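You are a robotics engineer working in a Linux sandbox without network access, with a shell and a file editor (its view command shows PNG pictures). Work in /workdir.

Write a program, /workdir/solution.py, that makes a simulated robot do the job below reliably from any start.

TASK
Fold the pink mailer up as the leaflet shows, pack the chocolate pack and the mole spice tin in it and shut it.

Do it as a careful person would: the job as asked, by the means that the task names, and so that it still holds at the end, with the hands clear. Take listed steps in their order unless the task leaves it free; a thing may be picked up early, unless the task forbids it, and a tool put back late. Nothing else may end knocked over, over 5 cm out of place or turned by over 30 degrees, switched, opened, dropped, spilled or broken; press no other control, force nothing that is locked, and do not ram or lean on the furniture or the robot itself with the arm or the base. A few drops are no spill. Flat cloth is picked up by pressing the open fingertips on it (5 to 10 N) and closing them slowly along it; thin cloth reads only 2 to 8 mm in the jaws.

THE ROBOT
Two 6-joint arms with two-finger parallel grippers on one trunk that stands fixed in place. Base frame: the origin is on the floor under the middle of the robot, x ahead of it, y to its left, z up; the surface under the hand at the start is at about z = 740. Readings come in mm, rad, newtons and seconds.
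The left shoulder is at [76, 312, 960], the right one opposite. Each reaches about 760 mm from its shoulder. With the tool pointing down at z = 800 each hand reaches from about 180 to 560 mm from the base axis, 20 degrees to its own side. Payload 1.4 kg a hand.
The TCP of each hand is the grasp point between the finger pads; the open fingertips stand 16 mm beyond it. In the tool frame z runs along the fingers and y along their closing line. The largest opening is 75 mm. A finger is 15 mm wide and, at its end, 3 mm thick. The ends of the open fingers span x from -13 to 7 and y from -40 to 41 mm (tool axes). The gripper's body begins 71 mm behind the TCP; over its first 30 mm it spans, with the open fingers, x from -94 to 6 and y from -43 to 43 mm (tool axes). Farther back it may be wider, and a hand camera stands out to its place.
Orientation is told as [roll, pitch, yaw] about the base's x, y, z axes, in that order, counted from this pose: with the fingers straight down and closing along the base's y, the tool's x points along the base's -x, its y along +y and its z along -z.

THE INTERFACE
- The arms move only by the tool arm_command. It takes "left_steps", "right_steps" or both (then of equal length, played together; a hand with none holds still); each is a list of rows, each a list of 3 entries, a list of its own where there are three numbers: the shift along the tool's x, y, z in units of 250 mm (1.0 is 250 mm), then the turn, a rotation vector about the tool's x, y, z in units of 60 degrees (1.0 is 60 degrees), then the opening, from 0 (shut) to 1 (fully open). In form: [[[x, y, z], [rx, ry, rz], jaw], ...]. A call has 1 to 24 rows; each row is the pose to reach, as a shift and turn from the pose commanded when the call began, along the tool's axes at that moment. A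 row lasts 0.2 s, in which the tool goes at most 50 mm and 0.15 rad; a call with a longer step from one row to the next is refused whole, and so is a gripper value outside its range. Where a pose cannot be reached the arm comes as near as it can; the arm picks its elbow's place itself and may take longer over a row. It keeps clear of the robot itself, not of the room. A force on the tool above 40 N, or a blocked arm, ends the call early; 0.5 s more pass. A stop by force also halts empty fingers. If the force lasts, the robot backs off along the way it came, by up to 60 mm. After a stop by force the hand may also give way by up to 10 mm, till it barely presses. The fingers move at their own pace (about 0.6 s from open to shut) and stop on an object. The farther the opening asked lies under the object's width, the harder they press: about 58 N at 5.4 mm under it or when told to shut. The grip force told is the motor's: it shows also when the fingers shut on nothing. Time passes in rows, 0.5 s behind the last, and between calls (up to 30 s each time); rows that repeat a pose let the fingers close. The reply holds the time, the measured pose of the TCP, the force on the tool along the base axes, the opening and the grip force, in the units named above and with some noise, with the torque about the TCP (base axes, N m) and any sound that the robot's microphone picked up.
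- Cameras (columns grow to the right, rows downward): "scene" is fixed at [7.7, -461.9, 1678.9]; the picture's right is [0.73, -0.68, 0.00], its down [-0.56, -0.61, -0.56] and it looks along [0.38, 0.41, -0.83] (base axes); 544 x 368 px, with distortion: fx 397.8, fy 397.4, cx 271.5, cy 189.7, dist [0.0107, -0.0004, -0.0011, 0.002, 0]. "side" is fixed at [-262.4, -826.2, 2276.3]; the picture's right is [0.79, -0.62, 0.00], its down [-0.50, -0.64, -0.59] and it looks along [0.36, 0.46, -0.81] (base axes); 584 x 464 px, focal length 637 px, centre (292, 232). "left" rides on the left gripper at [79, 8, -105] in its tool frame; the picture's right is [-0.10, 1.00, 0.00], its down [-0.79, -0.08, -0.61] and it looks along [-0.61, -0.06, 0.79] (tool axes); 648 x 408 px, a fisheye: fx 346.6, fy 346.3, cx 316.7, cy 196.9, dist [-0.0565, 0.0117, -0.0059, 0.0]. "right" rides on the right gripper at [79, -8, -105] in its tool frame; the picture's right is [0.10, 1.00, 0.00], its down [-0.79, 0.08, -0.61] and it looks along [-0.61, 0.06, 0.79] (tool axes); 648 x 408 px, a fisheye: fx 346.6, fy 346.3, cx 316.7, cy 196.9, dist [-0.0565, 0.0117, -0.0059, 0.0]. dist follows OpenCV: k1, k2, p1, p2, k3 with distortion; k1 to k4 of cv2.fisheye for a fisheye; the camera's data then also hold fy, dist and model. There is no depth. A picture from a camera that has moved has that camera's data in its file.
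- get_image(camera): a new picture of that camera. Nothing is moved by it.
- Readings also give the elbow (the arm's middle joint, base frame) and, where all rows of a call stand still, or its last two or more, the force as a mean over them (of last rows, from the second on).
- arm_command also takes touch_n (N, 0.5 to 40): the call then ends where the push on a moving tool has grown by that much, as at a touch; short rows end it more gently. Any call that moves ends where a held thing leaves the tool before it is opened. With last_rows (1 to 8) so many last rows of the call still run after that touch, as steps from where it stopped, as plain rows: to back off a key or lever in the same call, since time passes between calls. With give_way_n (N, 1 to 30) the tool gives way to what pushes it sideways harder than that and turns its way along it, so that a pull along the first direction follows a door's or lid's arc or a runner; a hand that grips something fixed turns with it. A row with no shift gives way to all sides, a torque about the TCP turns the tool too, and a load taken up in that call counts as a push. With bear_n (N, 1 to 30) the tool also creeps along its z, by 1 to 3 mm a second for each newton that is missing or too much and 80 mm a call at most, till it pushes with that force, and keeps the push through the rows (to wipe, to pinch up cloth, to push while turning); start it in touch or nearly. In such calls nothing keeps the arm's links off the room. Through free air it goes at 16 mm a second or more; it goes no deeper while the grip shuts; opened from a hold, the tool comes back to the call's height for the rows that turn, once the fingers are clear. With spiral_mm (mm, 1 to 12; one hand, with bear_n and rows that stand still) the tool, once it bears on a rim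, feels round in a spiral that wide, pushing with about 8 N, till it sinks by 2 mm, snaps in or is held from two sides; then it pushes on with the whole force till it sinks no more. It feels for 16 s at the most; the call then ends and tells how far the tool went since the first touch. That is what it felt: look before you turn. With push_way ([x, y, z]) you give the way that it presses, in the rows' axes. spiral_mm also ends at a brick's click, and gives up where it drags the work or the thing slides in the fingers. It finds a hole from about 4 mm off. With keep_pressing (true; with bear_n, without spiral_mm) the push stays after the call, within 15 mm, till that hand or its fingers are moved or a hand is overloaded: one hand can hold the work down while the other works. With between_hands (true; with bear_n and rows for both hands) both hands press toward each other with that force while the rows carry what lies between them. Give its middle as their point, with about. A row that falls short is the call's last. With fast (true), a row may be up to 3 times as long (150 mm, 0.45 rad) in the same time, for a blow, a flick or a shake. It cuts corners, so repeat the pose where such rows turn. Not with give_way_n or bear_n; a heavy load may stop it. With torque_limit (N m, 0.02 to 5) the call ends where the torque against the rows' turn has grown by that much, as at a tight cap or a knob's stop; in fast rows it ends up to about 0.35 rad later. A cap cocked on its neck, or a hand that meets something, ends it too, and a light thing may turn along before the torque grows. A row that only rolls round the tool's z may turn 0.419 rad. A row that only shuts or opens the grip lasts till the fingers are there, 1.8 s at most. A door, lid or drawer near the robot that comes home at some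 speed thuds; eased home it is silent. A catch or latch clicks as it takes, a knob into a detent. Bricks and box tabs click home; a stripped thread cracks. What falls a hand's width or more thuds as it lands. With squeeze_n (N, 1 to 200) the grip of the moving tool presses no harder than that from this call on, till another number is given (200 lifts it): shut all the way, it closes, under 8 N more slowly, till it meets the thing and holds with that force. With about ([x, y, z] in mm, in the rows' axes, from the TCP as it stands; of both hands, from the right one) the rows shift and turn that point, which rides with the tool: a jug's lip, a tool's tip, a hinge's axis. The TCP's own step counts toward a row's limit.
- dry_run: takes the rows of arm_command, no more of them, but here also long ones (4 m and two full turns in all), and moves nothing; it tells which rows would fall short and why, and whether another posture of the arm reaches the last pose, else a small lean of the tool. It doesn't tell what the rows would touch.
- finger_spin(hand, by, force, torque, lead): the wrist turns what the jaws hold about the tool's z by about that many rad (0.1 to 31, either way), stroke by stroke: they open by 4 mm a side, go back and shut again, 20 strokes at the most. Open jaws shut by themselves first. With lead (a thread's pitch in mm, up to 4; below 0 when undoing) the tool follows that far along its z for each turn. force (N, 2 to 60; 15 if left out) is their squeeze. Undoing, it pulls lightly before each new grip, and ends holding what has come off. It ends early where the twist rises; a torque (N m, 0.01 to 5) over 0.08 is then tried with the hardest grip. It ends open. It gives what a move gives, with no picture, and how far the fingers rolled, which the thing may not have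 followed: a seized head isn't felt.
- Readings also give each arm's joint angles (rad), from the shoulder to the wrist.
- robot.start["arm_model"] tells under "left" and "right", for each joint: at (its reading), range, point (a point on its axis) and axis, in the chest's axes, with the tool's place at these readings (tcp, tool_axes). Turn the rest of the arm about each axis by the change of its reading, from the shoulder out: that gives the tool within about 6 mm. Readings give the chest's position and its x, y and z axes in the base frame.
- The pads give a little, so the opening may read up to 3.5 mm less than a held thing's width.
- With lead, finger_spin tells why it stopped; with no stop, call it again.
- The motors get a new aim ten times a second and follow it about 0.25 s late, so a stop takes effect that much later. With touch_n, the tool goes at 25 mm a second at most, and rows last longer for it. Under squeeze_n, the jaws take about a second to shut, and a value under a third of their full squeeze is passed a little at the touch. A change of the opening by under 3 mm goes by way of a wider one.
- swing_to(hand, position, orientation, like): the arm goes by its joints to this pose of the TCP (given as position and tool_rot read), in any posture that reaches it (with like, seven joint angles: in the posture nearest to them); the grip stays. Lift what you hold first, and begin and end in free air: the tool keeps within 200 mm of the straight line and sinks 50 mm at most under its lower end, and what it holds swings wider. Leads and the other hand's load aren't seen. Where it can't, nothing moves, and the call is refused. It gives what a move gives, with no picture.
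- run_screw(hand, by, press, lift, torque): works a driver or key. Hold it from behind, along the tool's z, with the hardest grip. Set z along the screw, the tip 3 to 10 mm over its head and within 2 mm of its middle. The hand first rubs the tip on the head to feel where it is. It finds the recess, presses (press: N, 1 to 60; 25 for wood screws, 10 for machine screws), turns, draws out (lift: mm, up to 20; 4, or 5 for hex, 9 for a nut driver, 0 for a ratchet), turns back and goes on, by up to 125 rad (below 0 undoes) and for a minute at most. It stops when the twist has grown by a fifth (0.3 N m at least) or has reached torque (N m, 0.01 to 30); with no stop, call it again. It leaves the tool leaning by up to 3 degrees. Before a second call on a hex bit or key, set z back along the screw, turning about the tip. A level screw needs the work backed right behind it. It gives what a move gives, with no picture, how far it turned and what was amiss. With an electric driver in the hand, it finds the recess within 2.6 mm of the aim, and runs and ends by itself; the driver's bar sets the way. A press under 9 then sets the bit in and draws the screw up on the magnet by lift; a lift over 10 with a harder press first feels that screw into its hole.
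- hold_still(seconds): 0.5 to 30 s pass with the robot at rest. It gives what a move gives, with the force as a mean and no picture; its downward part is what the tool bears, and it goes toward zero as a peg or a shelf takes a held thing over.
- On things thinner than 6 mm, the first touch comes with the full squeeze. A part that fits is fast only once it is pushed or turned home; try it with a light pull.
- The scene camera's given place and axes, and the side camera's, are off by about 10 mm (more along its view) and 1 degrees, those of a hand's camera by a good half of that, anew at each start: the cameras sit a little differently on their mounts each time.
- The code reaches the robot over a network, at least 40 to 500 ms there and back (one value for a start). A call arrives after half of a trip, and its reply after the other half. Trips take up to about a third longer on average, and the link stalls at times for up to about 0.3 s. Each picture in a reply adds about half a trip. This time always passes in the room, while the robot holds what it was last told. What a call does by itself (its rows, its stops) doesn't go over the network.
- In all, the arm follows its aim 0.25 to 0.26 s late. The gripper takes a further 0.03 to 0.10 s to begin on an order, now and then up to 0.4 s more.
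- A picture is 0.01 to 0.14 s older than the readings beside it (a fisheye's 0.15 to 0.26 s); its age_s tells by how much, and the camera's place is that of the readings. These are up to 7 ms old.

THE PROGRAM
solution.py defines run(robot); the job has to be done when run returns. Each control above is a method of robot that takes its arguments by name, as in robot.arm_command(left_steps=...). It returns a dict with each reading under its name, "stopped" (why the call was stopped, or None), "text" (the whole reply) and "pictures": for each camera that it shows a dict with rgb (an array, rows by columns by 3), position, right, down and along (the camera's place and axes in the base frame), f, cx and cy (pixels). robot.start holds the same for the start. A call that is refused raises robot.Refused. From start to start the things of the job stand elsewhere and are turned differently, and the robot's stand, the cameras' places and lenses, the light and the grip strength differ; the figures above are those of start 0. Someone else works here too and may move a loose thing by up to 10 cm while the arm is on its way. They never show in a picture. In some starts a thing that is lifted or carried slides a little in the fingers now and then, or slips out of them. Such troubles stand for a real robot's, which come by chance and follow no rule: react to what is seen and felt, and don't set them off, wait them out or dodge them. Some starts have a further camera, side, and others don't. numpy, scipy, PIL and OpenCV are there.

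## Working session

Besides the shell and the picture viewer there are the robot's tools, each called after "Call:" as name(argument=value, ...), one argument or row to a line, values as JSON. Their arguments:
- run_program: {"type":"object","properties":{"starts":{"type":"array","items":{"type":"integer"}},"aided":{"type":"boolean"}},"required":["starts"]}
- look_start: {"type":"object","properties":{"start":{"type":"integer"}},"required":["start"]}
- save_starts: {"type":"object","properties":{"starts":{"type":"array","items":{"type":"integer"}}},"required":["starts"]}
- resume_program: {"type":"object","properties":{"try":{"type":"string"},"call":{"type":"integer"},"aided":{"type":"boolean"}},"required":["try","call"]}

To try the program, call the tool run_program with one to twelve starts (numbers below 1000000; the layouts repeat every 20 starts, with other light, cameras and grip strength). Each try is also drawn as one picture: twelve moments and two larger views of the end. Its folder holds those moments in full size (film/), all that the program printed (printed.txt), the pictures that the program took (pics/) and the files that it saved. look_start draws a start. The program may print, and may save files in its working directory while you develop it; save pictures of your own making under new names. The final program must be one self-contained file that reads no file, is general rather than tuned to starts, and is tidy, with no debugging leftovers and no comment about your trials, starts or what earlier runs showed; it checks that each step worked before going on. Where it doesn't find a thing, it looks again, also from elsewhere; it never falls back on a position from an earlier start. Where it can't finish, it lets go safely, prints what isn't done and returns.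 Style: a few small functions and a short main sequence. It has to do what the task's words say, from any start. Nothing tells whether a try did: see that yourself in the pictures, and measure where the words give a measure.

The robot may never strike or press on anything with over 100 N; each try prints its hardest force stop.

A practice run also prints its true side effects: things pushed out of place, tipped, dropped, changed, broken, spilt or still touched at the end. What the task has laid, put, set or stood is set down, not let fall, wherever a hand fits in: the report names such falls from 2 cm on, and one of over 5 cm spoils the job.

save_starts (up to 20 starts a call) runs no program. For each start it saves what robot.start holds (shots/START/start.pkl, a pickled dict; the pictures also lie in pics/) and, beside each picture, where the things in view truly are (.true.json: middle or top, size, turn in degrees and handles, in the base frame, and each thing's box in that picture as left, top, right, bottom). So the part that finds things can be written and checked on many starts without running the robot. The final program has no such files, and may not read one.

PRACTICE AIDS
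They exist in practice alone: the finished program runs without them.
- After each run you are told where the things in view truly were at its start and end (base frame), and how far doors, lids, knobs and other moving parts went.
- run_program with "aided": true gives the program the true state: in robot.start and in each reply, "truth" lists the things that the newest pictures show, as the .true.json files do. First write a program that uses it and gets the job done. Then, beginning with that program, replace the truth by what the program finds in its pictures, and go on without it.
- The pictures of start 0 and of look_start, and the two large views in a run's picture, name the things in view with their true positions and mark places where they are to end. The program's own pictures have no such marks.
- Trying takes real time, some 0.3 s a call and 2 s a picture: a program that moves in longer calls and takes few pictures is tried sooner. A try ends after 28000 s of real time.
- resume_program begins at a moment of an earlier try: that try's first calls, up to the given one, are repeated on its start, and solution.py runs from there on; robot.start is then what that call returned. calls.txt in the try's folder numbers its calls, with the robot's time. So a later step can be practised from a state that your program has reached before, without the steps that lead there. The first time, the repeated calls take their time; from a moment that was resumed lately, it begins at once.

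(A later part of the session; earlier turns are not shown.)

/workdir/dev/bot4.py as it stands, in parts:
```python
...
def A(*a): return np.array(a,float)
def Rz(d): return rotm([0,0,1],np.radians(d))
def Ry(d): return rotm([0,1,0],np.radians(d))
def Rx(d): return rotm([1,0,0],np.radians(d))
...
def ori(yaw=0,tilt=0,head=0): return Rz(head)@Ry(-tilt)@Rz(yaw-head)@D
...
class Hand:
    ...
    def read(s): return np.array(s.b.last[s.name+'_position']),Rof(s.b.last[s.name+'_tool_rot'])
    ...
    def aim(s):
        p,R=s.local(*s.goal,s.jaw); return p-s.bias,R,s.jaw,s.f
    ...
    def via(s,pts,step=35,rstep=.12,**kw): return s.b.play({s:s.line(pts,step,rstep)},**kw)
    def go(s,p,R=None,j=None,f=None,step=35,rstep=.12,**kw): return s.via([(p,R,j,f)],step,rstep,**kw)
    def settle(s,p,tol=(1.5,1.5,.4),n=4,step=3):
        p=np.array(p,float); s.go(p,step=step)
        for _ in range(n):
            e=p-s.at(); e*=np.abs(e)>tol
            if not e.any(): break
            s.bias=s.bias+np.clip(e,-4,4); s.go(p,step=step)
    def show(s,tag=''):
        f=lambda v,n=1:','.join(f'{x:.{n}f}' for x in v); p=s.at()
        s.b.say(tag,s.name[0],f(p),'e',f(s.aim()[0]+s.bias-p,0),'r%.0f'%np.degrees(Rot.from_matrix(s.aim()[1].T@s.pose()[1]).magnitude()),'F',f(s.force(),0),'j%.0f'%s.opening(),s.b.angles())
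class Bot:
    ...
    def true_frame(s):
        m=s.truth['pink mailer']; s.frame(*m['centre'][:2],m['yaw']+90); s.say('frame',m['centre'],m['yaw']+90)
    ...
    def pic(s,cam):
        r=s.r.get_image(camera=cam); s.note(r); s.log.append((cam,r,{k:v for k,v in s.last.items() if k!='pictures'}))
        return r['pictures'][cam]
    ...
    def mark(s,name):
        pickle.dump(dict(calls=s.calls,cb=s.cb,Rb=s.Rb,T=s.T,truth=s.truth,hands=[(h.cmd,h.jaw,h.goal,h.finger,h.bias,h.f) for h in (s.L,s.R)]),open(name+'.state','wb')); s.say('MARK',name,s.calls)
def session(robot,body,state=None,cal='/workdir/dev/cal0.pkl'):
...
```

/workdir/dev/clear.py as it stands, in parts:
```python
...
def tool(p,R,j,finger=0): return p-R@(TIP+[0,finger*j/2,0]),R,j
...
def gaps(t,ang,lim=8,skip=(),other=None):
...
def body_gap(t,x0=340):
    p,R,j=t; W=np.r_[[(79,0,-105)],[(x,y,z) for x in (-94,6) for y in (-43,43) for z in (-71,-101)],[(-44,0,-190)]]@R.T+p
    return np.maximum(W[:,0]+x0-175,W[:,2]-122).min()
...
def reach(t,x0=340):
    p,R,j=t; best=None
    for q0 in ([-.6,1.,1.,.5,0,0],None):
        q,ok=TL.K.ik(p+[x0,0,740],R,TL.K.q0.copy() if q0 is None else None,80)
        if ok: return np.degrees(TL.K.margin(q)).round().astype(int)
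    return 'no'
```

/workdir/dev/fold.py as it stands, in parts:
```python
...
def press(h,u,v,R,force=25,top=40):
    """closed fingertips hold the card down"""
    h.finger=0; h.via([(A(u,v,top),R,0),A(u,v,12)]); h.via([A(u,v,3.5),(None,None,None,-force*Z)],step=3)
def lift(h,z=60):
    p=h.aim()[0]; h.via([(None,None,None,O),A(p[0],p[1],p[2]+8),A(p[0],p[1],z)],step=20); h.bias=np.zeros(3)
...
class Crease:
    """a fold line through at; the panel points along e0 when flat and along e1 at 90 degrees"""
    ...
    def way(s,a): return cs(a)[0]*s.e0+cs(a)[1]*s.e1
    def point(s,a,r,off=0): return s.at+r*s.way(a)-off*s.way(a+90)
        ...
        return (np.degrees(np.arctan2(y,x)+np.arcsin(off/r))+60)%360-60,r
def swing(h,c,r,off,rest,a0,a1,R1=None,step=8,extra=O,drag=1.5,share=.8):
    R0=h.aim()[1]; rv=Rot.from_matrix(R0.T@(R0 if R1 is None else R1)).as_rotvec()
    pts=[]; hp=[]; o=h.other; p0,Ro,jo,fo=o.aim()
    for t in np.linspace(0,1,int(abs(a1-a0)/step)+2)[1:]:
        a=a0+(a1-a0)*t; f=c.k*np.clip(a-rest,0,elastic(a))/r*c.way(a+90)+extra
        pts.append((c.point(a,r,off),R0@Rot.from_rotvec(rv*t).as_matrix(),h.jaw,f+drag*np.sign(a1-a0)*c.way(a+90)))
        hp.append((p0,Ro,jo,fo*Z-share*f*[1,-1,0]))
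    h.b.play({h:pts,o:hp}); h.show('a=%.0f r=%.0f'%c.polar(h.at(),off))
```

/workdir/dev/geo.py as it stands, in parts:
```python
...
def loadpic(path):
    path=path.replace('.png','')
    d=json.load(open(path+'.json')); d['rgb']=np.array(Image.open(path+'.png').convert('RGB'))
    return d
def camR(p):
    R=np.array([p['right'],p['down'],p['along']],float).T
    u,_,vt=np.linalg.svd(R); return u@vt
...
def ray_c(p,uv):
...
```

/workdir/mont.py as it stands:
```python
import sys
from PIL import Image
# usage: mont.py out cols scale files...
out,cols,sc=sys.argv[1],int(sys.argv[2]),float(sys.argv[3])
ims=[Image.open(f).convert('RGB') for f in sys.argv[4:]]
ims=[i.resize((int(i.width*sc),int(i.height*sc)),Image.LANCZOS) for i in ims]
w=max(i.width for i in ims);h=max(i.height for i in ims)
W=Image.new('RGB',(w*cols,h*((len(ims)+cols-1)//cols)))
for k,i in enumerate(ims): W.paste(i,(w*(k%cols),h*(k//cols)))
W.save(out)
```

Call:
resume_program(
  try="runs/017_start0",
  call=4,
  aided=true,
)

```text
start 0: the program ran to its end; ended at 41 s after 14 calls; force stops 0; side effects: gift box is still touched; gift box left front ear is still touched; picture: runs/029_start0/film.png
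truly, at the start (base frame, mm): pink mailer middle [318.0, 10.0, 741.0], turned -92.0 degrees; chocolate pack middle [591.0, 195.0, 750.0], turned -7.0 degrees; pink mailer inside top [322.0, 10.0, 743.0], turned -92.0 degrees; mole spice tin middle [509.0, -191.0, 750.0], turned -144.0 degrees; masa trough middle [531.0, -632.0, 752.0], turned -82.0 degrees; pink mailer left inner wall middle [323.0, 199.0, 741.0], turned to -0.0 degrees (shut 90.0, open 0.0); pink mailer right inner wall middle [313.0, -179.0, 741.0], turned to -0.0 degrees (shut 90.0, open 0.0); crank grip middle [705.0, -535.0, 767.0], turned -90.0 degrees; pink mailer left wall top middle [323.0, 165.0, 741.0], turned to -0.0 degrees (shut 90.0, open 0.0); pink mailer right wall top middle [314.0, -145.0, 741.0], turned to -0.0 degrees (shut 90.0, open 0.0); pink mailer left outer wall middle [322.0, 130.0, 741.0], turned to -0.0 degrees (shut 90.0, open 0.0)
truly, at the end (base frame, mm): pink mailer middle [339.0, 0.0, 741.0], turned -92.0 degrees; chocolate pack middle [591.0, 195.0, 750.0], turned -7.0 degrees; pink mailer inside top [343.0, 0.0, 743.0], turned -92.0 degrees; mole spice tin middle [509.0, -191.0, 750.0], turned -144.0 degrees; pink mailer left front ear middle [261.0, 108.0, 751.0], turned to 23.9 degrees (shut 90.0, open 0.0); pink mailer back wall middle [422.0, -3.0, 741.0], turned to 0.0 degrees (shut 90.0, open 0.0); pink mailer front wall middle [256.0, 2.0, 742.0], turned to 0.4 degrees (shut 90.0, open 0.0); pink mailer left outer wall middle [342.0, 120.0, 742.0], turned to 0.1 degrees (shut 90.0, open 0.0); pink mailer left wall top middle [344.0, 155.0, 742.0], turned to 0.2 degrees (shut 90.0, open 0.0); pink mailer left back ear middle [424.0, 105.0, 742.0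], turned to 0.0 degrees (shut 90.0, open 0.0); pink mailer right outer wall middle [335.0, -120.0, 742.0], turned to 0.1 degrees (shut 90.0, open 0.0); pink mailer right back ear middle [417.0, -110.0, 741.0], turned to 0.0 degrees (shut 90.0, open 0.0); pink mailer left inner wall middle [345.0, 188.0, 742.0], turned to -0.0 degrees (shut 90.0, open 0.0); pink mailer lid middle [503.0, -6.0, 741.0], turned to -0.0 degrees (shut 90.0, open 0.0); pink mailer right front ear middle [254.0, -105.0, 742.0], turned to 0.0 degrees (shut 90.0, open 0.0); pink mailer right wall top middle [334.0, -155.0, 742.0], turned to 0.0 degrees (shut 90.0, open 0.0)
truly, parts that move: pink mailer left inner wall turns from 90 (shut) to 0 (open) degrees: -0 at the start, -0 to -0 on the way, -0 at the end; pink mailer right inner wall turns from 90 (shut) to 0 (open) degrees: -0 at the start, -0 to -0 on the way, -0 at the end; pink mailer left wall top turns from 90 (shut) to 0 (open) degrees: -0 at the start, -0 to 0.2 on the way, 0.2 at the end; pink mailer right wall top turns from 90 (shut) to 0 (open) degrees: -0 at the start, -0 to 0.1 on the way, 0 at the end; pink mailer left outer wall turns from 90 (shut) to 0 (open) degrees: -0 at the start, -0 to 0.1 on the way, 0.1 at the end; pink mailer right outer wall turns from 90 (shut) to 0 (open) degrees: -0 at the start, -0 to 0.1 on the way, 0.1 at the end; pink mailer right back ear turns from 90 (shut) to 0 (open) degrees: 0 at the start, 0 to 0 on the way, 0 at the end; pink mailer left back ear turns from 90 (shut) to 0 (open) degrees: 0 at the start, 0 to 0 on the way, 0 at the end
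```

```bash
cd /workdir; d=$(ls -d runs/* | tail -1); cat $d/out.txt
```

```text
hold r 14.7,-0.9,-0.7 e 5,-4,4 r1 F 1,1,26 j0 box=0,0,1/-2/t0
down l -79.9,138.0,3.4 e -0,1,0 r0 F -0,0,2 j75 
poke l -79.8,131.3,1.2 e -0,-4,0 r1 F 4,14,9 j75 
15 l -79.7,131.6,8.0 e -0,-6,6 r2 F 1,5,-2 j75 LFE=8
40 l -80.3,123.2,26.5 e 0,-7,5 r3 F 2,10,3 j75 LFE=32
off l -85.1,146.5,18.4 e 0,-0,2 r1 F -2,-2,1 j75 LFE=11
MARK ear 13
low l -94.8,138.2,3.4 e 1,-0,1 r0 F 0,1,-1 j75 
  EXTRA ["left hand out of reach, approached as far as the arm can: row 2 (row 2: the arm would meet the robot's body; short by 6.0 mm and 0.0 rad)"]
RuntimeError('out of reach') ['body:11', 'go:46', 'via:45', 'play:85']
```

```bash
cd /workdir
cat > /tmp/a.py <<'E'
import sys; sys.path.insert(0,'/workdir/dev')
from clear import *
from fold import Crease
c=Crease((51.5,76.7,1.5),U,Z,1)
for phi in (6,10,14):
  for a,w,xs in ((21,20,(340,400)),(21,12,(340,400)),(45,12,(340,400)),(70,8,(340,400)),(92,5,(340,400)),(120,0,(400,430)),(142,0,(400,430))):
    Rw=Ry(-a)@Rx(w); R=Rw@Rz(-phi)@ori(0,90,-90); p=c.point(a,124)+Rw@V*22
    t=tool(p,R,3); print(phi,a,w,[reach(t,x) for x in xs],gaps(t,{'BW':a,'LLW':w,'LBE':13},15,skip=('LLW',)))
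E
python3 /tmp/a.py | sed 's/array//g'
```

```text
6 21 20 [([152,  55,  72,  59,  20, 114]), ([152,  36,  32,  37,  19, 112])] 
6 21 12 [([151,  48,  63,  50,  11, 106]), 'no'] 
6 45 12 [([152,  71,  76,  86,  13, 106]), ([151,  60,  75,  73,  13, 104])] 
6 70 8 [([152,  85,  51,  63,  11,  97]), ([151,  76,  69,  74,  10,  95])] 
6 92 5 [([153,  92,  33,  41,   9,  86]), ([152,  85,  49,  51,   9,  83])] 
6 120 0 [([153,  87,  31,  37,   7,  54]), ([152,  84,  39,  44,   7,  52])] cam/LIW:14
6 142 0 [([154,  68,  20,  -7,   9,  46]), ([153,  70,  26,   2,   8,  45])] cam/LIW:2 cam/table:5
10 21 20 [([153,  50,  60,  43,  20, 105]), 'no'] 
10 21 12 [([152,  40,  44,  27,  13,  93]), 'no'] 
10 45 12 [([152,  69,  84,  67,  14,  94]), ([152,  56,  63,  53,  14,  92])] 
10 70 8 [([153,  86,  57,  82,  13,  85]), ([152,  76,  75,  83,  13,  82])] 
10 92 5 [([154,  96,  36,  60,  13,  74]), ([153,  88,  52,  69,  12,  72])] 
10 120 0 [([154,  91,  30,  46,  12,  49]), ([153,  88,  38,  52,  11,  48])] 
10 142 0 [([155,  72,  17,  -3,  14,  44]), ([154,  73,  24,   6,  13,  43])] cam/LIW:5 cam/table:10
14 21 20 [([153,  43,  45,  26,  21,  97]), 'no'] 
14 21 12 ['no', 'no'] 
14 45 12 [([153,  66,  81,  52,  17,  85]), ([152,  51,  50,  35,  16,  83])] 
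14 70 8 [([154,  86,  62,  80,  16,  76]), ([153,  75,  81,  69,  15,  74])] 
14 92 5 [([155,  99,  38,  72,  16,  68]), ([154,  89,  55,  81,  16,  65])] 
14 120 0 [([155,  95,  30,  51,  16,  47]), ([154,  92,  37,  57,  16,  46])] 
14 142 0 [([157,  74,  15,  -2,  20,  43]), ([156,  76,  21,   7,  19,  42])] cam/LIW:10
```

```bash
cd /workdir; cat > /tmp/a.py <<'E'
import sys; sys.path.insert(0,'/workdir/dev')
from clear import *
from fold import Crease
c=Crease((51.5,62,1.5),U,Z,1)
for hd in (0,-15,-30,-45):
  for lean in (45,52):
    for roll in (90,-90):
        R=ori(hd+roll,lean,hd); t=tool(A(-25,-10,3),R,0)
        rod=tool(c.point(140,78,7),Rz(10)@ori(0,66,-90),0)
        print(hd,lean,roll,'%.0f'%body_gap(t,335),reach(t,335),reach(t,400),gaps(t,{'BW':136,'lid':10},14,skip=('base',),other=rod))
E
python3 /tmp/a.py | sed 's/array//g'
```

```text
0 45 90 21 [108  83  37  72  48 -29] [118  80  43  68  53 -17] rail/flap:-12 rail/lid:-12 motor/flap:-11 rail/LLW:-9 rack/lid:-6 cam/flap:-1 cam/lid:5 cam/RLW:10 fing-/lid:11 motor/lid:12 tip+/FW:14 stalk/flap:14
0 45 -90 21 [102  73  62  84  46  92] [110  70  67  88  49  82] rail/flap:-12 rail/lid:-12 motor/flap:-11 rail/RLW:-9 rack/lid:-6 rack/RLW:-2 cam/flap:-1 cam/lid:5 cam/LLW:10 fing+/RLW:10 fing+/lid:10 motor/lid:12 tip-/FW:14 stalk/flap:14
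0 52 90 8 [105  79  35  64  41 -29] [116  76  40  57  47 -15] rail/flap:-0 rail/lid:1 rail/LLW:2 rack/lid:2 motor/flap:8 rack/FW:9 tip+/FW:11 fing+/FW:13 rack/flap:13
0 52 -90 8 [99 71 60 86 39 92] [109  68  64  79  43  80] rail/flap:-0 rail/lid:1 rail/RLW:2 rack/lid:2 rack/RLW:2 motor/flap:8 rack/FW:9 rack/RFE:9 tip-/FW:11 fing-/FW:13 rack/flap:13
-15 45 90 24 [114  84  29  52  58  -7] [124  80  37  53  65   3] motor/flap:-20 rail/lid:-15 rail/LLW:-15 rail/flap:-10 rack/lid:-6 motor/lid:-3 fing-/lid:2 cam/flap:5 motor/LLW:5 fing-/LLW:7 rack/LLW:8 stalk/flap:11 tip+/FW:12 cam/lid:13
-15 45 -90 -0 [102  78  48  72  52  74] [112  75  54  69  57  64] rail/lid:-11 rail/flap:-11 cam/lid:-9 motor/flap:-9 cam/flap:-7 rack/lid:-6 cam/LLW:-5 rail/RLW:4 stalk/flap:5 rack/flap:5 rack/RLW:5 fing+/lid:9 stalk/lid:9 tip-/FW:10 stalk/LLW:10 motor/lid:12 tip+/FW:13
-15 52 90 8 [111  78  26  38  53  -5] [123  76  34  38  61   4] rail/LLW:-12 rail/lid:-11 rail/flap:-7 rack/lid:-6 motor/flap:-2 motor/lid:1 rack/LLW:7 motor/LLW:9 rack/FW:9 fing-/LLW:9 rack/LFE:9 fing-/lid:9 tip+/FW:10 rack/flap:11 fing+/FW:12
-15 52 -90 -5 [100  75  45  61  46  72] [110  72  50  57  52  62] rail/flap:-1 rail/lid:-0 rack/lid:1 cam/LLW:2 cam/flap:4 cam/lid:5 rack/flap:6 motor/flap:7 tip-/FW:8 rack/FW:9 fing-/FW:12 tip+/FW:12 fing+/FW:13 rail/RLW:13 rack/RLW:13
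-30 45 90 22 [121  83  25  40  73  12] [131  80  36  46  79  19] motor/flap:-24 rail/lid:-15 rail/LLW:-15 motor/lid:-14 motor/LLW:-7 rack/lid:-6 fing-/lid:-6 rail/flap:-5 rack/LLW:0 fing-/LLW:1 stalk/flap:6 cam/flap:7 fing+/LLW:8 fing+/lid:10 tip+/FW:11 stalk/lid:12
-30 45 -90 -12 [105  80  38  55  62  57] [115  78  44  55  69  49] cam/LLW:-17 rail/lid:-12 rail/flap:-12 motor/flap:-11 rack/lid:-6 stalk/LLW:-4 stalk/lid:-2 stalk/flap:-2 cam/lid:-1 rack/flap:3 fing+/lid:6 tip-/FW:8 motor/lid:9 tip+/FW:11 cam/flap:13
-30 52 90 14 [120  76  22  23  70  13] [130  75  32  30  78  20] rail/LLW:-15 rail/lid:-15 motor/lid:-10 motor/flap:-9 rail/flap:-7 rack/lid:-6 motor/LLW:-6 fing-/lid:-0 rack/LLW:-0 fing-/LLW:0 rack/FW:9 rack/LFE:9 tip+/FW:10 fing+/FW:12 rack/flap:12 rack/LOW:13 tip-/FW:13 fing-/FW:13
-30 52 -90 -17 [103  76  34  41  58  55] [114  74  40  41  65  47] cam/LLW:-14 rail/flap:-4 rail/lid:-3 rack/lid:-1 cam/lid:-0 motor/flap:3 stalk/LLW:5 rack/flap:6 tip-/FW:6 rack/FW:9 tip+/FW:9 fing-/FW:12 motor/lid:12 fing+/lid:13 cam/flap:13 fing+/FW:13 stalk/lid:14
-45 45 90 20 [129  82  26  38  87  29] [137  79  38  48  82  35] motor/LLW:-20 motor/lid:-15 rail/LLW:-15 rail/lid:-15 fing-/lid:-11 motor/flap:-7 rack/lid:-6 rack/LLW:-5 fing-/LLW:-2 fing+/LLW:-1 fing+/lid:0 stalk/flap:0 rail/flap:0 stalk/lid:4 cam/flap:7 tip+/FW:12 tip-/FW:14
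-45 45 -90 -14 [109  82  30  43  75  41] [120  79  38  47  82  34] motor/flap:-17 rail/lid:-15 cam/LLW:-12 rail/flap:-12 stalk/lid:-8 stalk/LLW:-8 stalk/flap:-6 rack/lid:-6 rack/flap:3 fing+/lid:3 motor/lid:5 cam/lid:6 tip-/FW:7 tip+/FW:9
-45 52 90 13 [129  75  23  21  87  29] [138  74  34  32  80  34] motor/LLW:-21 rail/LLW:-15 rail/lid:-15 motor/lid:-14 fing-/lid:-8 motor/flap:-7 rack/lid:-6 rack/LLW:-5 fing-/LLW:-3 rail/flap:-1 fing+/LLW:5 rack/FW:9 rack/LOW:9 fing+/lid:9 tip+/FW:10 stalk/flap:11 rack/LFE:11 fing+/FW:12 stalk/lid:13 fing-/FW:13 tip-/FW:13
-45 52 -90 -18 [108  76  26  27  73  40] [120  74  34  32  81  33] cam/LLW:-16 stalk/LLW:-8 rail/lid:-8 rail/flap:-7 motor/flap:-4 rack/lid:-3 stalk/lid:6 tip-/FW:6 rack/flap:6 motor/lid:7 cam/lid:7 tip+/FW:8 fing+/lid:9 rack/FW:9 stalk/flap:10 fing-/FW:12 fing+/FW:13
```

```bash
cd /workdir; cat > solution.py <<'E'
import sys; sys.path.insert(0,'/workdir/dev')
from fold import *
def body(b):
    L,R=b.L,b.R
    Rs=Rz(10)@ori(0,68,-90); d=Rz(10)@-V; p=A(94,72,3.2)
    L.via([(p-70*d+5*Z,Rs,75)],step=6); L.settle(p-67*d+.3*Z,tol=(2,2,.5)); L.via([p-23*d],step=8); L.go(p,step=4); L.show('in')
    c=Crease((51.5,75,1.5),U,Z,13)
    swing(L,c,42,2,0,5,62,step=4)
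    swing(L,c,42,2,28,62,18)
    L.via([(L.aim()[0]-75*d+15*Z,None,None,O),A(100,160,40)],step=20); L.show('out')
    L.finger=0; L.go(A(115,160,36),Rz(10)@ori(0,70,-90),0)
    lift(R,30); press(R,-22,-10,ori(-90,51,0),20,top=30); R.show('hold'); b.mark('back1')
    L.via([A(115,150,22),A(128,66,18)],step=20); L.show('under'); b.pic('left')
    c=Crease((51.5,66,1.5),U,Z,12)
    for a0,a1 in ((16,50),(50,80),(80,110),(110,125),(125,138)): swing(L,c,79,6,27,a0,a1,radial=.5)
    R.show(); b.pic('scene')
    swing(L,c,79,6,90,138,72,step=12); L.show('off'); b.pic('left'); b.mark('back2')
def run(robot): session(robot,body,'028_start0/ear')
E
python3 - <<'E'
s=open('/workdir/dev/fold.py').read()
s=s.replace("extra=O,drag=1.5","radial=0,drag=1.5").replace("/r*c.way(a+90)+extra","/r*(c.way(a+90)-radial*c.way(a))")
open('/workdir/dev/fold.py','w').write(s)
E
```

```text
(no output)
```

Call:
resume_program(
  try="runs/028_start0",
  call=13,
  aided=true,
)

```text
start 0: the program ran to its end; ended at 56 s after 10 calls; force stops 0; side effects: none; picture: runs/030_start0/film.png
truly, at the start (base frame, mm): pink mailer middle [318.0, 10.0, 741.0], turned -92.0 degrees; chocolate pack middle [591.0, 195.0, 750.0], turned -7.0 degrees; pink mailer inside top [322.0, 10.0, 743.0], turned -92.0 degrees; mole spice tin middle [509.0, -191.0, 750.0], turned -144.0 degrees; masa trough middle [531.0, -632.0, 752.0], turned -82.0 degrees; pink mailer left inner wall middle [323.0, 199.0, 741.0], turned to -0.0 degrees (shut 90.0, open 0.0); pink mailer right inner wall middle [313.0, -179.0, 741.0], turned to -0.0 degrees (shut 90.0, open 0.0); crank grip middle [705.0, -535.0, 767.0], turned -90.0 degrees; pink mailer left wall top middle [323.0, 165.0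, 741.0], turned to -0.0 degrees (shut 90.0, open 0.0); pink mailer right wall top middle [314.0, -145.0, 741.0], turned to -0.0 degrees (shut 90.0, open 0.0); pink mailer left outer wall middle [322.0, 130.0, 741.0], turned to -0.0 degrees (shut 90.0, open 0.0)
truly, at the end (base frame, mm): pink mailer middle [339.0, 0.0, 742.0], turned -92.0 degrees; chocolate pack middle [591.0, 195.0, 750.0], turned -7.0 degrees; pink mailer inside top [343.0, 0.0, 743.0], turned -92.0 degrees; mole spice tin middle [509.0, -191.0, 750.0], turned -144.0 degrees; pink mailer front wall middle [256.0, 3.0, 742.0], turned to 0.0 degrees (shut 90.0, open 0.0); pink mailer left back ear middle [420.0, 103.0, 759.0], turned to 14.1 degrees (shut 90.0, open 0.0); pink mailer left lid wing middle [498.0, 93.0, 786.0], turned to -1.5 degrees (shut 90.0, open 0.0); pink mailer left front ear middle [262.0, 111.0, 742.0], turned to 0.0 degrees (shut 90.0, open 0.0); pink mailer left outer wall middle [344.0, 120.0, 742.0], turned to 0.0 degrees (shut 90.0, open 0.0); pink mailer back wall middle [419.0, -4.0, 754.0], turned to 24.2 degrees (shut 90.0, open 0.0); pink mailer left inner wall middle [347.0, 188.0, 742.0], turned to -0.0 degrees (shut 90.0, open 0.0); pink mailer left wall top middle [345.0, 155.0, 742.0], turned to 0.2 degrees (shut 90.0, open 0.0); pink mailer right front ear middle [253.0, -104.0, 742.0], turned to 0.0 degrees (shut 90.0, open 0.0); pink mailer right outer wall middle [334.0, -120.0, 742.0], turned to 0.0 degrees (shut 90.0, open 0.0); pink mailer right back ear middle [413.0, -111.0, 754.0], turned to 0.0 degrees (shut 90.0, open 0.0); pink mailer right wall top middle [332.0, -155.0, 742.0], turned to 0.0 degrees (shut 90.0, open 0.0)
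truly, parts that move: pink mailer left inner wall turns from 90 (shut) to 0 (open) degrees: -0 at the start, -0 to -0 on the way, -0 at the end; pink mailer right inner wall turns from 90 (shut) to 0 (open) degrees: -0 at the start, -0 to -0 on the way, -0 at the end; pink mailer left wall top turns from 90 (shut) to 0 (open) degrees: -0 at the start, -0 to 0.2 on the way, 0.2 at the end; pink mailer right wall top turns from 90 (shut) to 0 (open) degrees: -0 at the start, -0 to 0.1 on the way, 0 at the end; pink mailer left outer wall turns from 90 (shut) to 0 (open) degrees: -0 at the start, -0 to -0 on the way, 0 at the end; pink mailer right outer wall turns from 90 (shut) to 0 (open) degrees: -0 at the start, -0 to -0 on the way, 0 at the end; pink mailer right back ear turns from 90 (shut) to 0 (open) degrees: 0 at the start, 0 to 0 on the way, 0 at the end; pink mailer left back ear turns from 90 (shut) to 0 (open) degrees: 0 at the start, 0 to 33.9 on the way, 14.1 at the end
```

```bash
cd /workdir; d=$(ls -d runs/* | tail -1); cat $d/out.txt; python3 mont.py /tmp/m.png 2 .8 $d/pics/*.png
```

```text
in l 93.7,78.2,1.7 e 0,-6,1 r1 F -3,7,3 j75 BW=6 LBE=25 box=0,0,1/-2/t0
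a=57 r=38 l 73.9,76.4,32.6 e -1,-1,5 r1 F 8,8,-7 j75 BW=59 LBE=24 LLW=-1 lid=-2
a=13 r=44 l 94.4,77.0,9.4 e -2,-2,3 r1 F -4,0,1 j75 BW=26 LBE=18 LLW=-2
out l 99.4,159.4,41.0 e 1,1,-1 r0 F -3,-1,2 j75 BW=24 LBE=14
  EXTRA ["right hand out of reach, approached as far as the arm can: row 9 (row 9: the arm would meet the robot's body; short by 17.0 mm and 0.0 rad)"]
RuntimeError('out of reach') ['body:12', 'press:5', 'via:45', 'play:85']
Traceback (most recent call last):
  File "/workdir/mont.py", line 5, in <module>
    ims=[Image.open(f).convert('RGB') for f in sys.argv[4:]]
         ~~~~~~~~~~^^^
    fp = builtins.open(filename, "rb")
FileNotFoundError: [Errno 2] No such file or directory: 'runs/030_start0/pics/*.png'
```

```bash
cd /workdir; cat > /tmp/a.py <<'E'
import sys; sys.path.insert(0,'/workdir/dev')
from geo import *
p=loadpic('start0/pics/000_scene'); R=camR(p); c=np.array(p['position'])
def at(uv,z): d=R@ray_c(p,np.array(uv,float)); return c+d*(z-c[2])/d[2]
a,b=at((286,127),740),at((392,210),740); print(a,b,np.linalg.norm(a-b))
for z in (880,900,920,940,960,980):
    e,f=at((320,36),z),at((458,112),z); print(z,e,f,np.linalg.norm(e-f))
E
python3 /tmp/a.py; python3 mont.py /tmp/m.png 5 .7 $(for i in $(seq 0 19); do ls shots/$i/pics/*scene.png; done)
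```

```text
[642.31 151.9  740.  ] [ 639.63 -269.7   740.  ] 421.60772828515667
880 [910.62 274.95 880.  ] [ 936.38 -225.94  880.  ] 501.5465505188872
900 [888.02 256.5  900.  ] [ 913.13 -231.84  900.  ] 488.9906223546892
920 [865.41 238.05 920.  ] [ 889.88 -237.75  920.  ] 476.43469419049126
940 [842.81 219.61 940.  ] [ 866.63 -243.66  940.  ] 463.87876602629336
960 [820.21 201.16 960.  ] [ 843.39 -249.57  960.  ] 451.32283786209535
980 [797.6  182.71 980.  ] [ 820.14 -255.47  980.  ] 438.7669096978975
```

View /tmp/m.png

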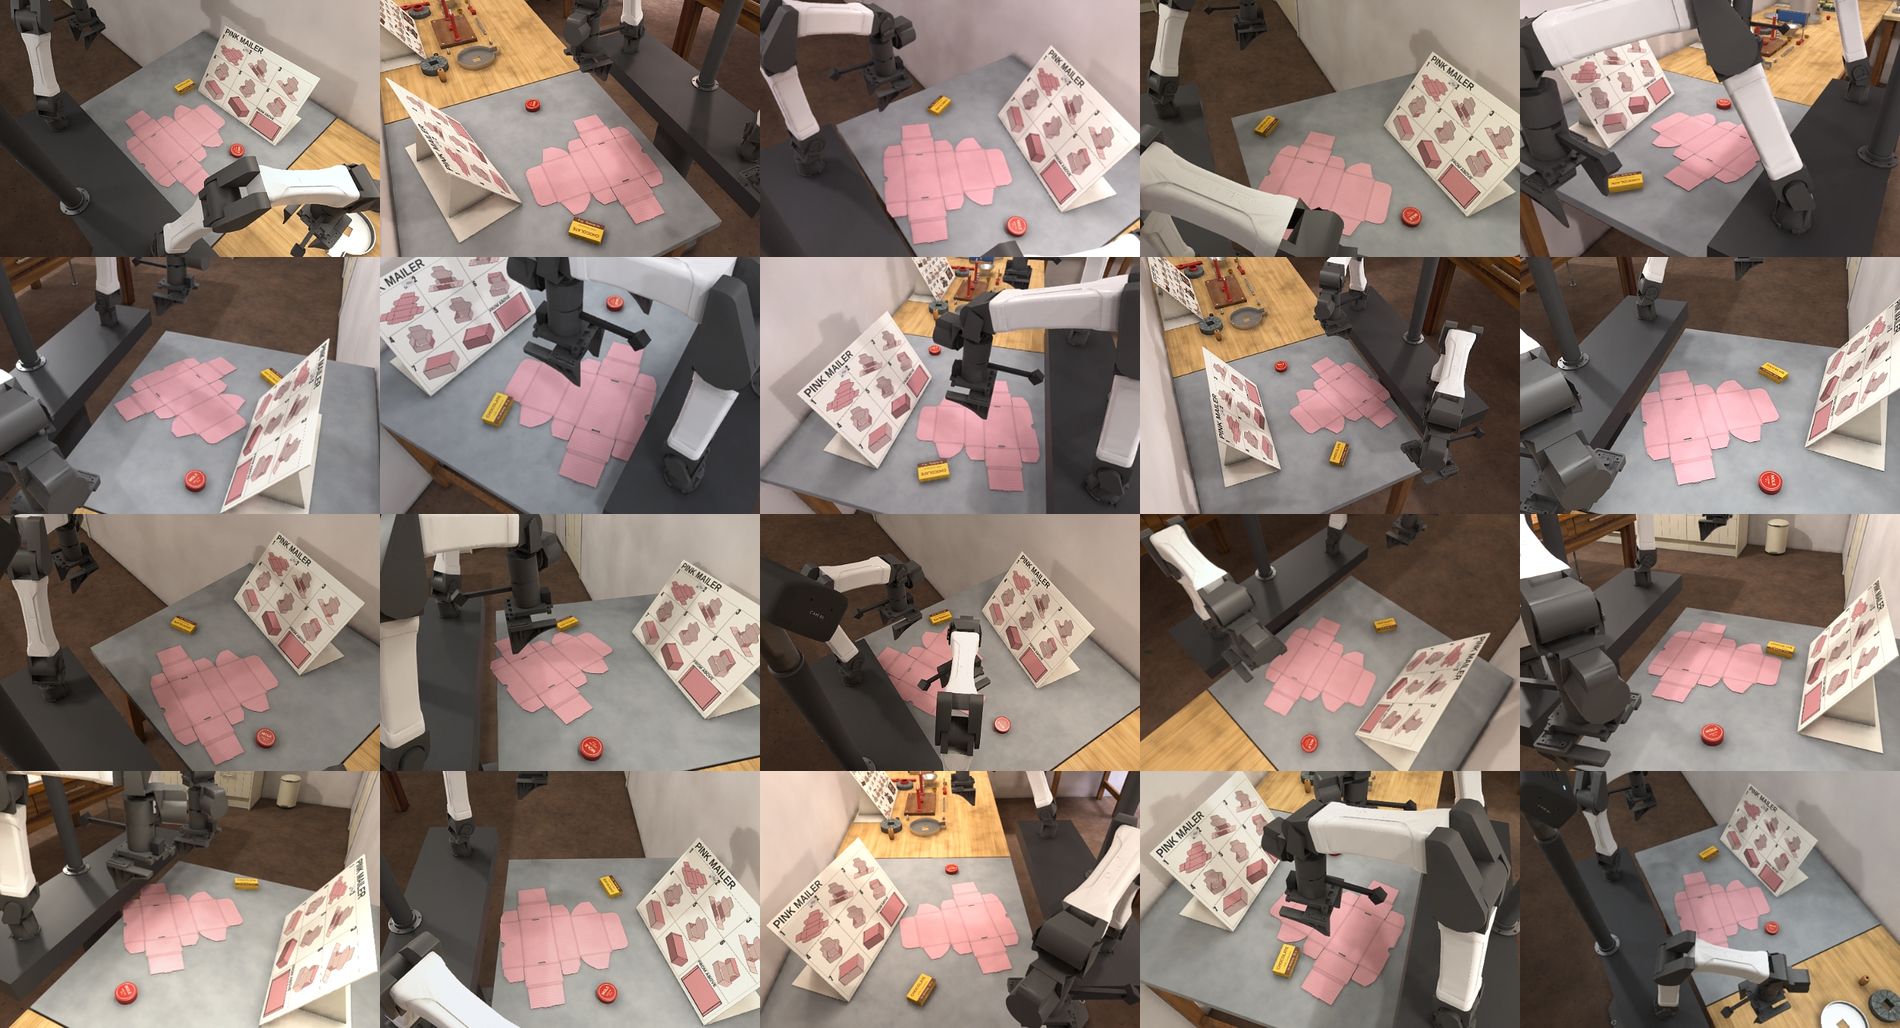

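```bash
cd /workdir
cat > solution.py <<'E'
import sys; sys.path.insert(0,'/workdir/dev')
from fold import *
def body(b):
    L,R=b.L,b.R
    Rs=Rz(10)@ori(0,68,-90); d=Rz(10)@-V; p=A(94,72,3.2)
    L.via([(p-70*d+5*Z,Rs,75)],step=6); L.settle(p-67*d+.3*Z,tol=(2,2,.5)); L.via([p-23*d],step=8); L.go(p,step=4); L.show('in')
    c=Crease((51.5,75,1.5),U,Z,13)
    swing(L,c,42,2,0,5,62,step=4)
    swing(L,c,42,2,28,62,18)
    L.via([(L.aim()[0]-75*d+15*Z,None,None,O),A(100,160,40),A(100,160,80)],step=20); L.show('out')
    p=R.aim()[0]; R.via([(p,None,None,-8*Z),(p+[62,-2,0],None,None,A(5,0,-8))],step=8); R.show('drag')
    lift(R,30); b.true_frame(); b.mark('back0')
    L.finger=0; L.go(A(115,160,50),Rz(10)@ori(0,70,-90),0)
    press(R,-22,-10,ori(-90,51,0),20,top=30); R.show('hold'); b.mark('back1')
    L.via([A(115,150,22),A(128,66,18)],step=20); L.show('under'); b.pic('left')
    c=Crease((51.5,66,1.5),U,Z,12)
    for a0,a1 in ((16,50),(50,80),(80,110),(110,125),(125,138)): swing(L,c,79,6,27,a0,a1,radial=.5)
    R.show(); b.pic('scene')
    swing(L,c,79,6,90,138,72,step=12); L.show('off'); b.pic('left'); b.mark('back2')
def run(robot): session(robot,body,'028_start0/ear')
E
```

```text
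(no output)
```

Call:
resume_program(
  try="runs/028_start0",
  call=13,
  aided=true,
)

```text
start 0: the program ran to its end; ended at 76 s after 22 calls; force stops 0; side effects: gift box is still touched; gift box left dust is still touched; picture: runs/031_start0/film.png
truly, at the start (base frame, mm): pink mailer middle [318.0, 10.0, 741.0], turned -92.0 degrees; chocolate pack middle [591.0, 195.0, 750.0], turned -7.0 degrees; pink mailer inside top [322.0, 10.0, 743.0], turned -92.0 degrees; mole spice tin middle [509.0, -191.0, 750.0], turned -144.0 degrees; masa trough middle [531.0, -632.0, 752.0], turned -82.0 degrees; pink mailer left inner wall middle [323.0, 199.0, 741.0], turned to -0.0 degrees (shut 90.0, open 0.0); pink mailer right inner wall middle [313.0, -179.0, 741.0], turned to -0.0 degrees (shut 90.0, open 0.0); crank grip middle [705.0, -535.0, 767.0], turned -90.0 degrees; pink mailer left wall top middle [323.0, 165.0, 741.0], turned to -0.0 degrees (shut 90.0, open 0.0); pink mailer right wall top middle [314.0, -145.0, 741.0], turned to -0.0 degrees (shut 90.0, open 0.0); pink mailer left outer wall middle [322.0, 130.0, 741.0], turned to -0.0 degrees (shut 90.0, open 0.0)
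truly, at the end (base frame, mm): pink mailer middle [380.0, -6.0, 743.0], turned -97.0 degrees; chocolate pack middle [607.0, 138.0, 750.0], turned 15.0 degrees; pink mailer inside top [384.0, -7.0, 745.0], turned -97.0 degrees; mole spice tin middle [509.0, -191.0, 750.0], turned -144.0 degrees; pink mailer left back ear middle [450.0, 93.0, 774.0], turned to 5.6 degrees (shut 90.0, open 0.0); pink mailer left lid wing middle [473.0, 82.0, 854.0], turned to -10.2 degrees (shut 90.0, open 0.0); pink mailer front wall middle [298.0, 4.0, 741.0], turned to 1.7 degrees (shut 90.0, open 0.0); pink mailer back wall middle [439.0, -14.0, 775.0], turned to 74.5 degrees (shut 90.0, open 0.0); pink mailer left outer wall middle [396.0, 113.0, 743.0], turned to 0.1 degrees (shut 90.0, open 0.0); pink mailer left front ear middle [313.0, 111.0, 742.0], turned to 0.2 degrees (shut 90.0, open 0.0); pink mailer lid middle [456.0, -16.0, 855.0], turned to 2.5 degrees (shut 90.0, open 0.0); pink mailer left wall top middle [400.0, 147.0, 743.0], turned to 0.9 degrees (shut 90.0, open 0.0); pink mailer right front ear middle [286.0, -103.0, 742.0], turned to 1.2 degrees (shut 90.0, open 0.0); pink mailer left inner wall middle [404.0, 181.0, 744.0], turned to 0.1 degrees (shut 90.0, open 0.0); pink mailer right outer wall middle [365.0, -125.0, 743.0], turned to 0.2 degrees (shut 90.0, open 0.0); pink mailer right back ear middle [425.0, -121.0, 773.0], turned to -1.2 degrees (shut 90.0, open 0.0)
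truly, parts that move: pink mailer left inner wall turns from 90 (shut) to 0 (open) degrees: -0 at the start, -0 to 0.1 on the way, 0.1 at the end; pink mailer right inner wall turns from 90 (shut) to 0 (open) degrees: -0 at the start, -0 to -0 on the way, -0 at the end; pink mailer left wall top turns from 90 (shut) to 0 (open) degrees: -0 at the start, -0 to 2.8 on the way, 0.9 at the end; pink mailer right wall top turns from 90 (shut) to 0 (open) degrees: -0 at the start, -0 to -0 on the way, 0 at the end; pink mailer left outer wall turns from 90 (shut) to 0 (open) degrees: -0 at the start, -4 to 0.1 on the way, 0.1 at the end; pink mailer left back ear turns from 90 (shut) to 0 (open) degrees: 11.7 at the start, -2.4 to 24.7 on the way, 5.6 at the end; pink mailer front wall turns from 90 (shut) to 0 (open) degrees: 0 at the start, 0 to 2.4 on the way, 1.7 at the end; pink mailer back wall turns from 90 (shut) to 0 (open) degrees: 0 at the start, 0 to 136.2 on the way, 74.5 at the end
```

```bash
cd /workdir; d=$(ls -d runs/* | tail -1); cat $d/out.txt; python3 mont.py /tmp/m.png 2 .8 $d/pics/*.png
```

```text
in l 94.0,78.1,1.7 e -0,-6,1 r1 F -4,9,4 j75 BW=6 LBE=25 box=0,0,1/-2/t0
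a=57 r=39 l 74.1,76.4,32.7 e -1,-1,5 r1 F 8,8,-6 j75 BW=59 LBE=24 LLW=-1 lid=-2
a=13 r=43 l 94.0,76.8,9.2 e -2,-2,3 r1 F -1,-0,-1 j75 BW=25 LBE=18 LLW=-2
out l 99.3,159.9,77.9 e 1,0,2 r0 F 3,2,-2 j75 BW=24 LBE=14
drag r 51.9,7.7,2.9 e 10,-5,1 r3 F -7,4,14 j0 BW=21 LLW=-1 lid=-1 box=40,1,1/-3/t0
frame [381.0, 0.0, 742.0] -3.0
MARK back0 22
hold r -22.4,-9.6,0.2 e 0,-0,3 r1 F -2,0,17 j0 box=0,0,1/-3/t0
MARK back1 25
under l 129.2,67.8,18.2 e -1,-2,-0 r0 F -0,5,3 j0 BW=26 LLW=4 ROW=1 box=0,-3,1/-7/t0
a=51 r=72 l 101.2,65.4,53.7 e 6,1,4 r2 F 5,1,-6 j0 BW=54 FW=1 LLW=9 lid=0 box=1,-5,2/-8/t1
a=81 r=68 l 68.5,67.0,67.8 e 3,-1,11 r1 F 5,4,-7 j0 BW=84 FW=2 LLW=-6 box=2,-6,4/-9/t2
a=107 r=61 l 39.0,69.3,61.4 e -9,-3,16 r5 F 9,3,-4 j0 BW=114 FW=1 LBE=13 LLW=-16 LOW=-4 LWT=3 lid=-1 RFE=1 box=1,-5,3/-8/t1
a=127 r=57 l 22.3,71.9,50.4 e -11,-6,19 r7 F 6,2,0 j0 BW=128 LBE=1 LLW=-24 LOW=0 LWT=1 ROW=0 box=-1,-6,2/-7/t0
a=137 r=57 l 14.3,71.9,44.4 e -17,-6,14 r8 F 6,5,2 j0 BW=136 LBE=-2 LLW=-28 lid=0 box=-1,-6,1/-7/t0
 r -22.6,-6.0,0.6 e 1,-4,3 r1 F -3,2,16 j0 
a=67 r=69 l 84.0,70.1,62.9 e -2,-4,12 r4 F -6,-0,-2 j0 BW=74 FW=2 LBE=6 LLW=-10 lid=2 RBE=-1 box=-1,-6,3/-7/t2
off l 84.0,70.1,62.9 e -2,-4,12 r4 F -6,-0,-2 j0 
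MARK back2 35
```

View /tmp/m.png

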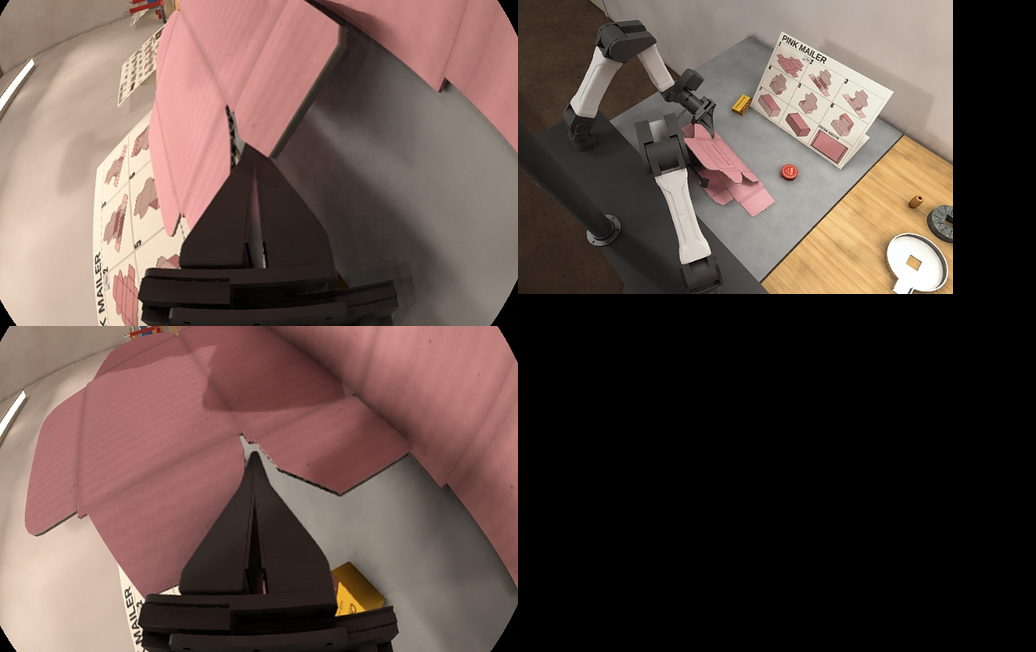

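```bash
cd /workdir; cat > solution.py <<'E'
import sys; sys.path.insert(0,'/workdir/dev')
from fold import *
def body(b):
    L,R=b.L,b.R
    L.finger=0; L.go(A(135,160,50),ori(0,70,-90),0)
    press(R,-22,-10,ori(-90,51,0),22,top=30); R.show('hold'); b.mark('back1')
    L.via([A(138,150,24),A(141,68,19)],step=20); L.show('under'); b.pic('left')
    c=Crease((51.5,68,1.5),U,Z,12)
    Rr=Rz(-10)@ori(0,66,-90)
    for a0,a1 in ((16,60),(60,90),(90,115),(115,130),(130,143)): swing(L,c,90,6,24,a0,a1,Rr,radial=.4)
    R.show(); b.pic('left')
    swing(L,c,90,6,90,143,72,step=12); L.show('off'); b.pic('left'); b.mark('back2')
def run(robot): session(robot,body,'031_start0/back0')
E
```

```text
(no output)
```

Call:
resume_program(
  try="runs/031_start0",
  call=22,
  aided=true,
)

```text
start 0: the program ran to its end; ended at 55 s after 0 calls; force stops 0; side effects: none; picture: runs/032_start0/film.png
truly, at the start (base frame, mm): pink mailer middle [318.0, 10.0, 741.0], turned -92.0 degrees; chocolate pack middle [591.0, 195.0, 750.0], turned -7.0 degrees; pink mailer inside top [322.0, 10.0, 743.0], turned -92.0 degrees; mole spice tin middle [509.0, -191.0, 750.0], turned -144.0 degrees; masa trough middle [531.0, -632.0, 752.0], turned -82.0 degrees; pink mailer left inner wall middle [323.0, 199.0, 741.0], turned to -0.0 degrees (shut 90.0, open 0.0); pink mailer right inner wall middle [313.0, -179.0, 741.0], turned to -0.0 degrees (shut 90.0, open 0.0); crank grip middle [705.0, -535.0, 767.0], turned -90.0 degrees; pink mailer left wall top middle [323.0, 165.0, 741.0], turned to -0.0 degrees (shut 90.0, open 0.0); pink mailer right wall top middle [314.0, -145.0, 741.0], turned to -0.0 degrees (shut 90.0, open 0.0); pink mailer left outer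 wall middle [322.0, 130.0, 741.0], turned to -0.0 degrees (shut 90.0, open 0.0)
truly, at the end (base frame, mm): pink mailer middle [381.0, 0.0, 742.0], turned -93.0 degrees; chocolate pack middle [591.0, 195.0, 750.0], turned -7.0 degrees; pink mailer inside top [385.0, 0.0, 743.0], turned -93.0 degrees; mole spice tin middle [509.0, -191.0, 750.0], turned -144.0 degrees; pink mailer back wall middle [462.0, -4.0, 753.0], turned to 21.1 degrees (shut 90.0, open 0.0); pink mailer front wall middle [298.0, 4.0, 742.0], turned to 0.1 degrees (shut 90.0, open 0.0); pink mailer left back ear middle [463.0, 103.0, 757.0], turned to 13.8 degrees (shut 90.0, open 0.0); pink mailer right outer wall middle [375.0, -120.0, 742.0], turned to 0.1 degrees (shut 90.0, open 0.0); pink mailer right back ear middle [455.0, -111.0, 752.0], turned to 0.0 degrees (shut 90.0, open 0.0); pink mailer left wall top middle [388.0, 155.0, 742.0], turned to 0.2 degrees (shut 90.0, open 0.0); pink mailer left outer wall middle [387.0, 120.0, 742.0], turned to 0.0 degrees (shut 90.0, open 0.0); pink mailer left inner wall middle [390.0, 189.0, 742.0], turned to -0.0 degrees (shut 90.0, open 0.0); pink mailer lid middle [538.0, -8.0, 781.0], turned to -1.3 degrees (shut 90.0, open 0.0); pink mailer left lid wing middle [543.0, 92.0, 780.0], turned to -1.3 degrees (shut 90.0, open 0.0); pink mailer right front ear middle [294.0, -103.0, 742.0], turned to 0.0 degrees (shut 90.0, open 0.0); pink mailer left front ear middle [304.0, 112.0, 742.0], turned to 0.0 degrees (shut 90.0, open 0.0)
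truly, parts that move: pink mailer left inner wall turns from 90 (shut) to 0 (open) degrees: -0 at the start, -0 to -0 on the way, -0 at the end; pink mailer right inner wall turns from 90 (shut) to 0 (open) degrees: -0 at the start, -0 to -0 on the way, -0 at the end; pink mailer left wall top turns from 90 (shut) to 0 (open) degrees: -0 at the start, -0 to 0.2 on the way, 0.2 at the end; pink mailer right wall top turns from 90 (shut) to 0 (open) degrees: -0 at the start, -0 to -0 on the way, 0 at the end; pink mailer left outer wall turns from 90 (shut) to 0 (open) degrees: -0 at the start, -0 to -0 on the way, 0 at the end; pink mailer left back ear turns from 90 (shut) to 0 (open) degrees: 11.7 at the start, 11.7 to 24.7 on the way, 13.8 at the end; pink mailer front wall turns from 90 (shut) to 0 (open) degrees: 0 at the start, 0 to 0.1 on the way, 0.1 at the end; pink mailer back wall turns from 90 (shut) to 0 (open) degrees: 0 at the start, 0 to 59 on the way, 21.1 at the end
```

```bash
cd /workdir; d=$(ls -d runs/* | tail -1); cat $d/out.txt; python3 mont.py /tmp/m.png 2 .8 $d/pics/*.png
```

```text
RuntimeError('unreachable left [135. 160.  50.] [-70.   0.   0.] [-0.05  1.66  0.2   1.55  0.34 -0.31]') ['body:5', 'go:46', 'via:45', 'play:75']
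Traceback (most recent call last):
  File "/workdir/mont.py", line 5, in <module>
    ims=[Image.open(f).convert('RGB') for f in sys.argv[4:]]
         ~~~~~~~~~~^^^
    fp = builtins.open(filename, "rb")
FileNotFoundError: [Errno 2] No such file or directory: 'runs/032_start0/pics/*.png'
```

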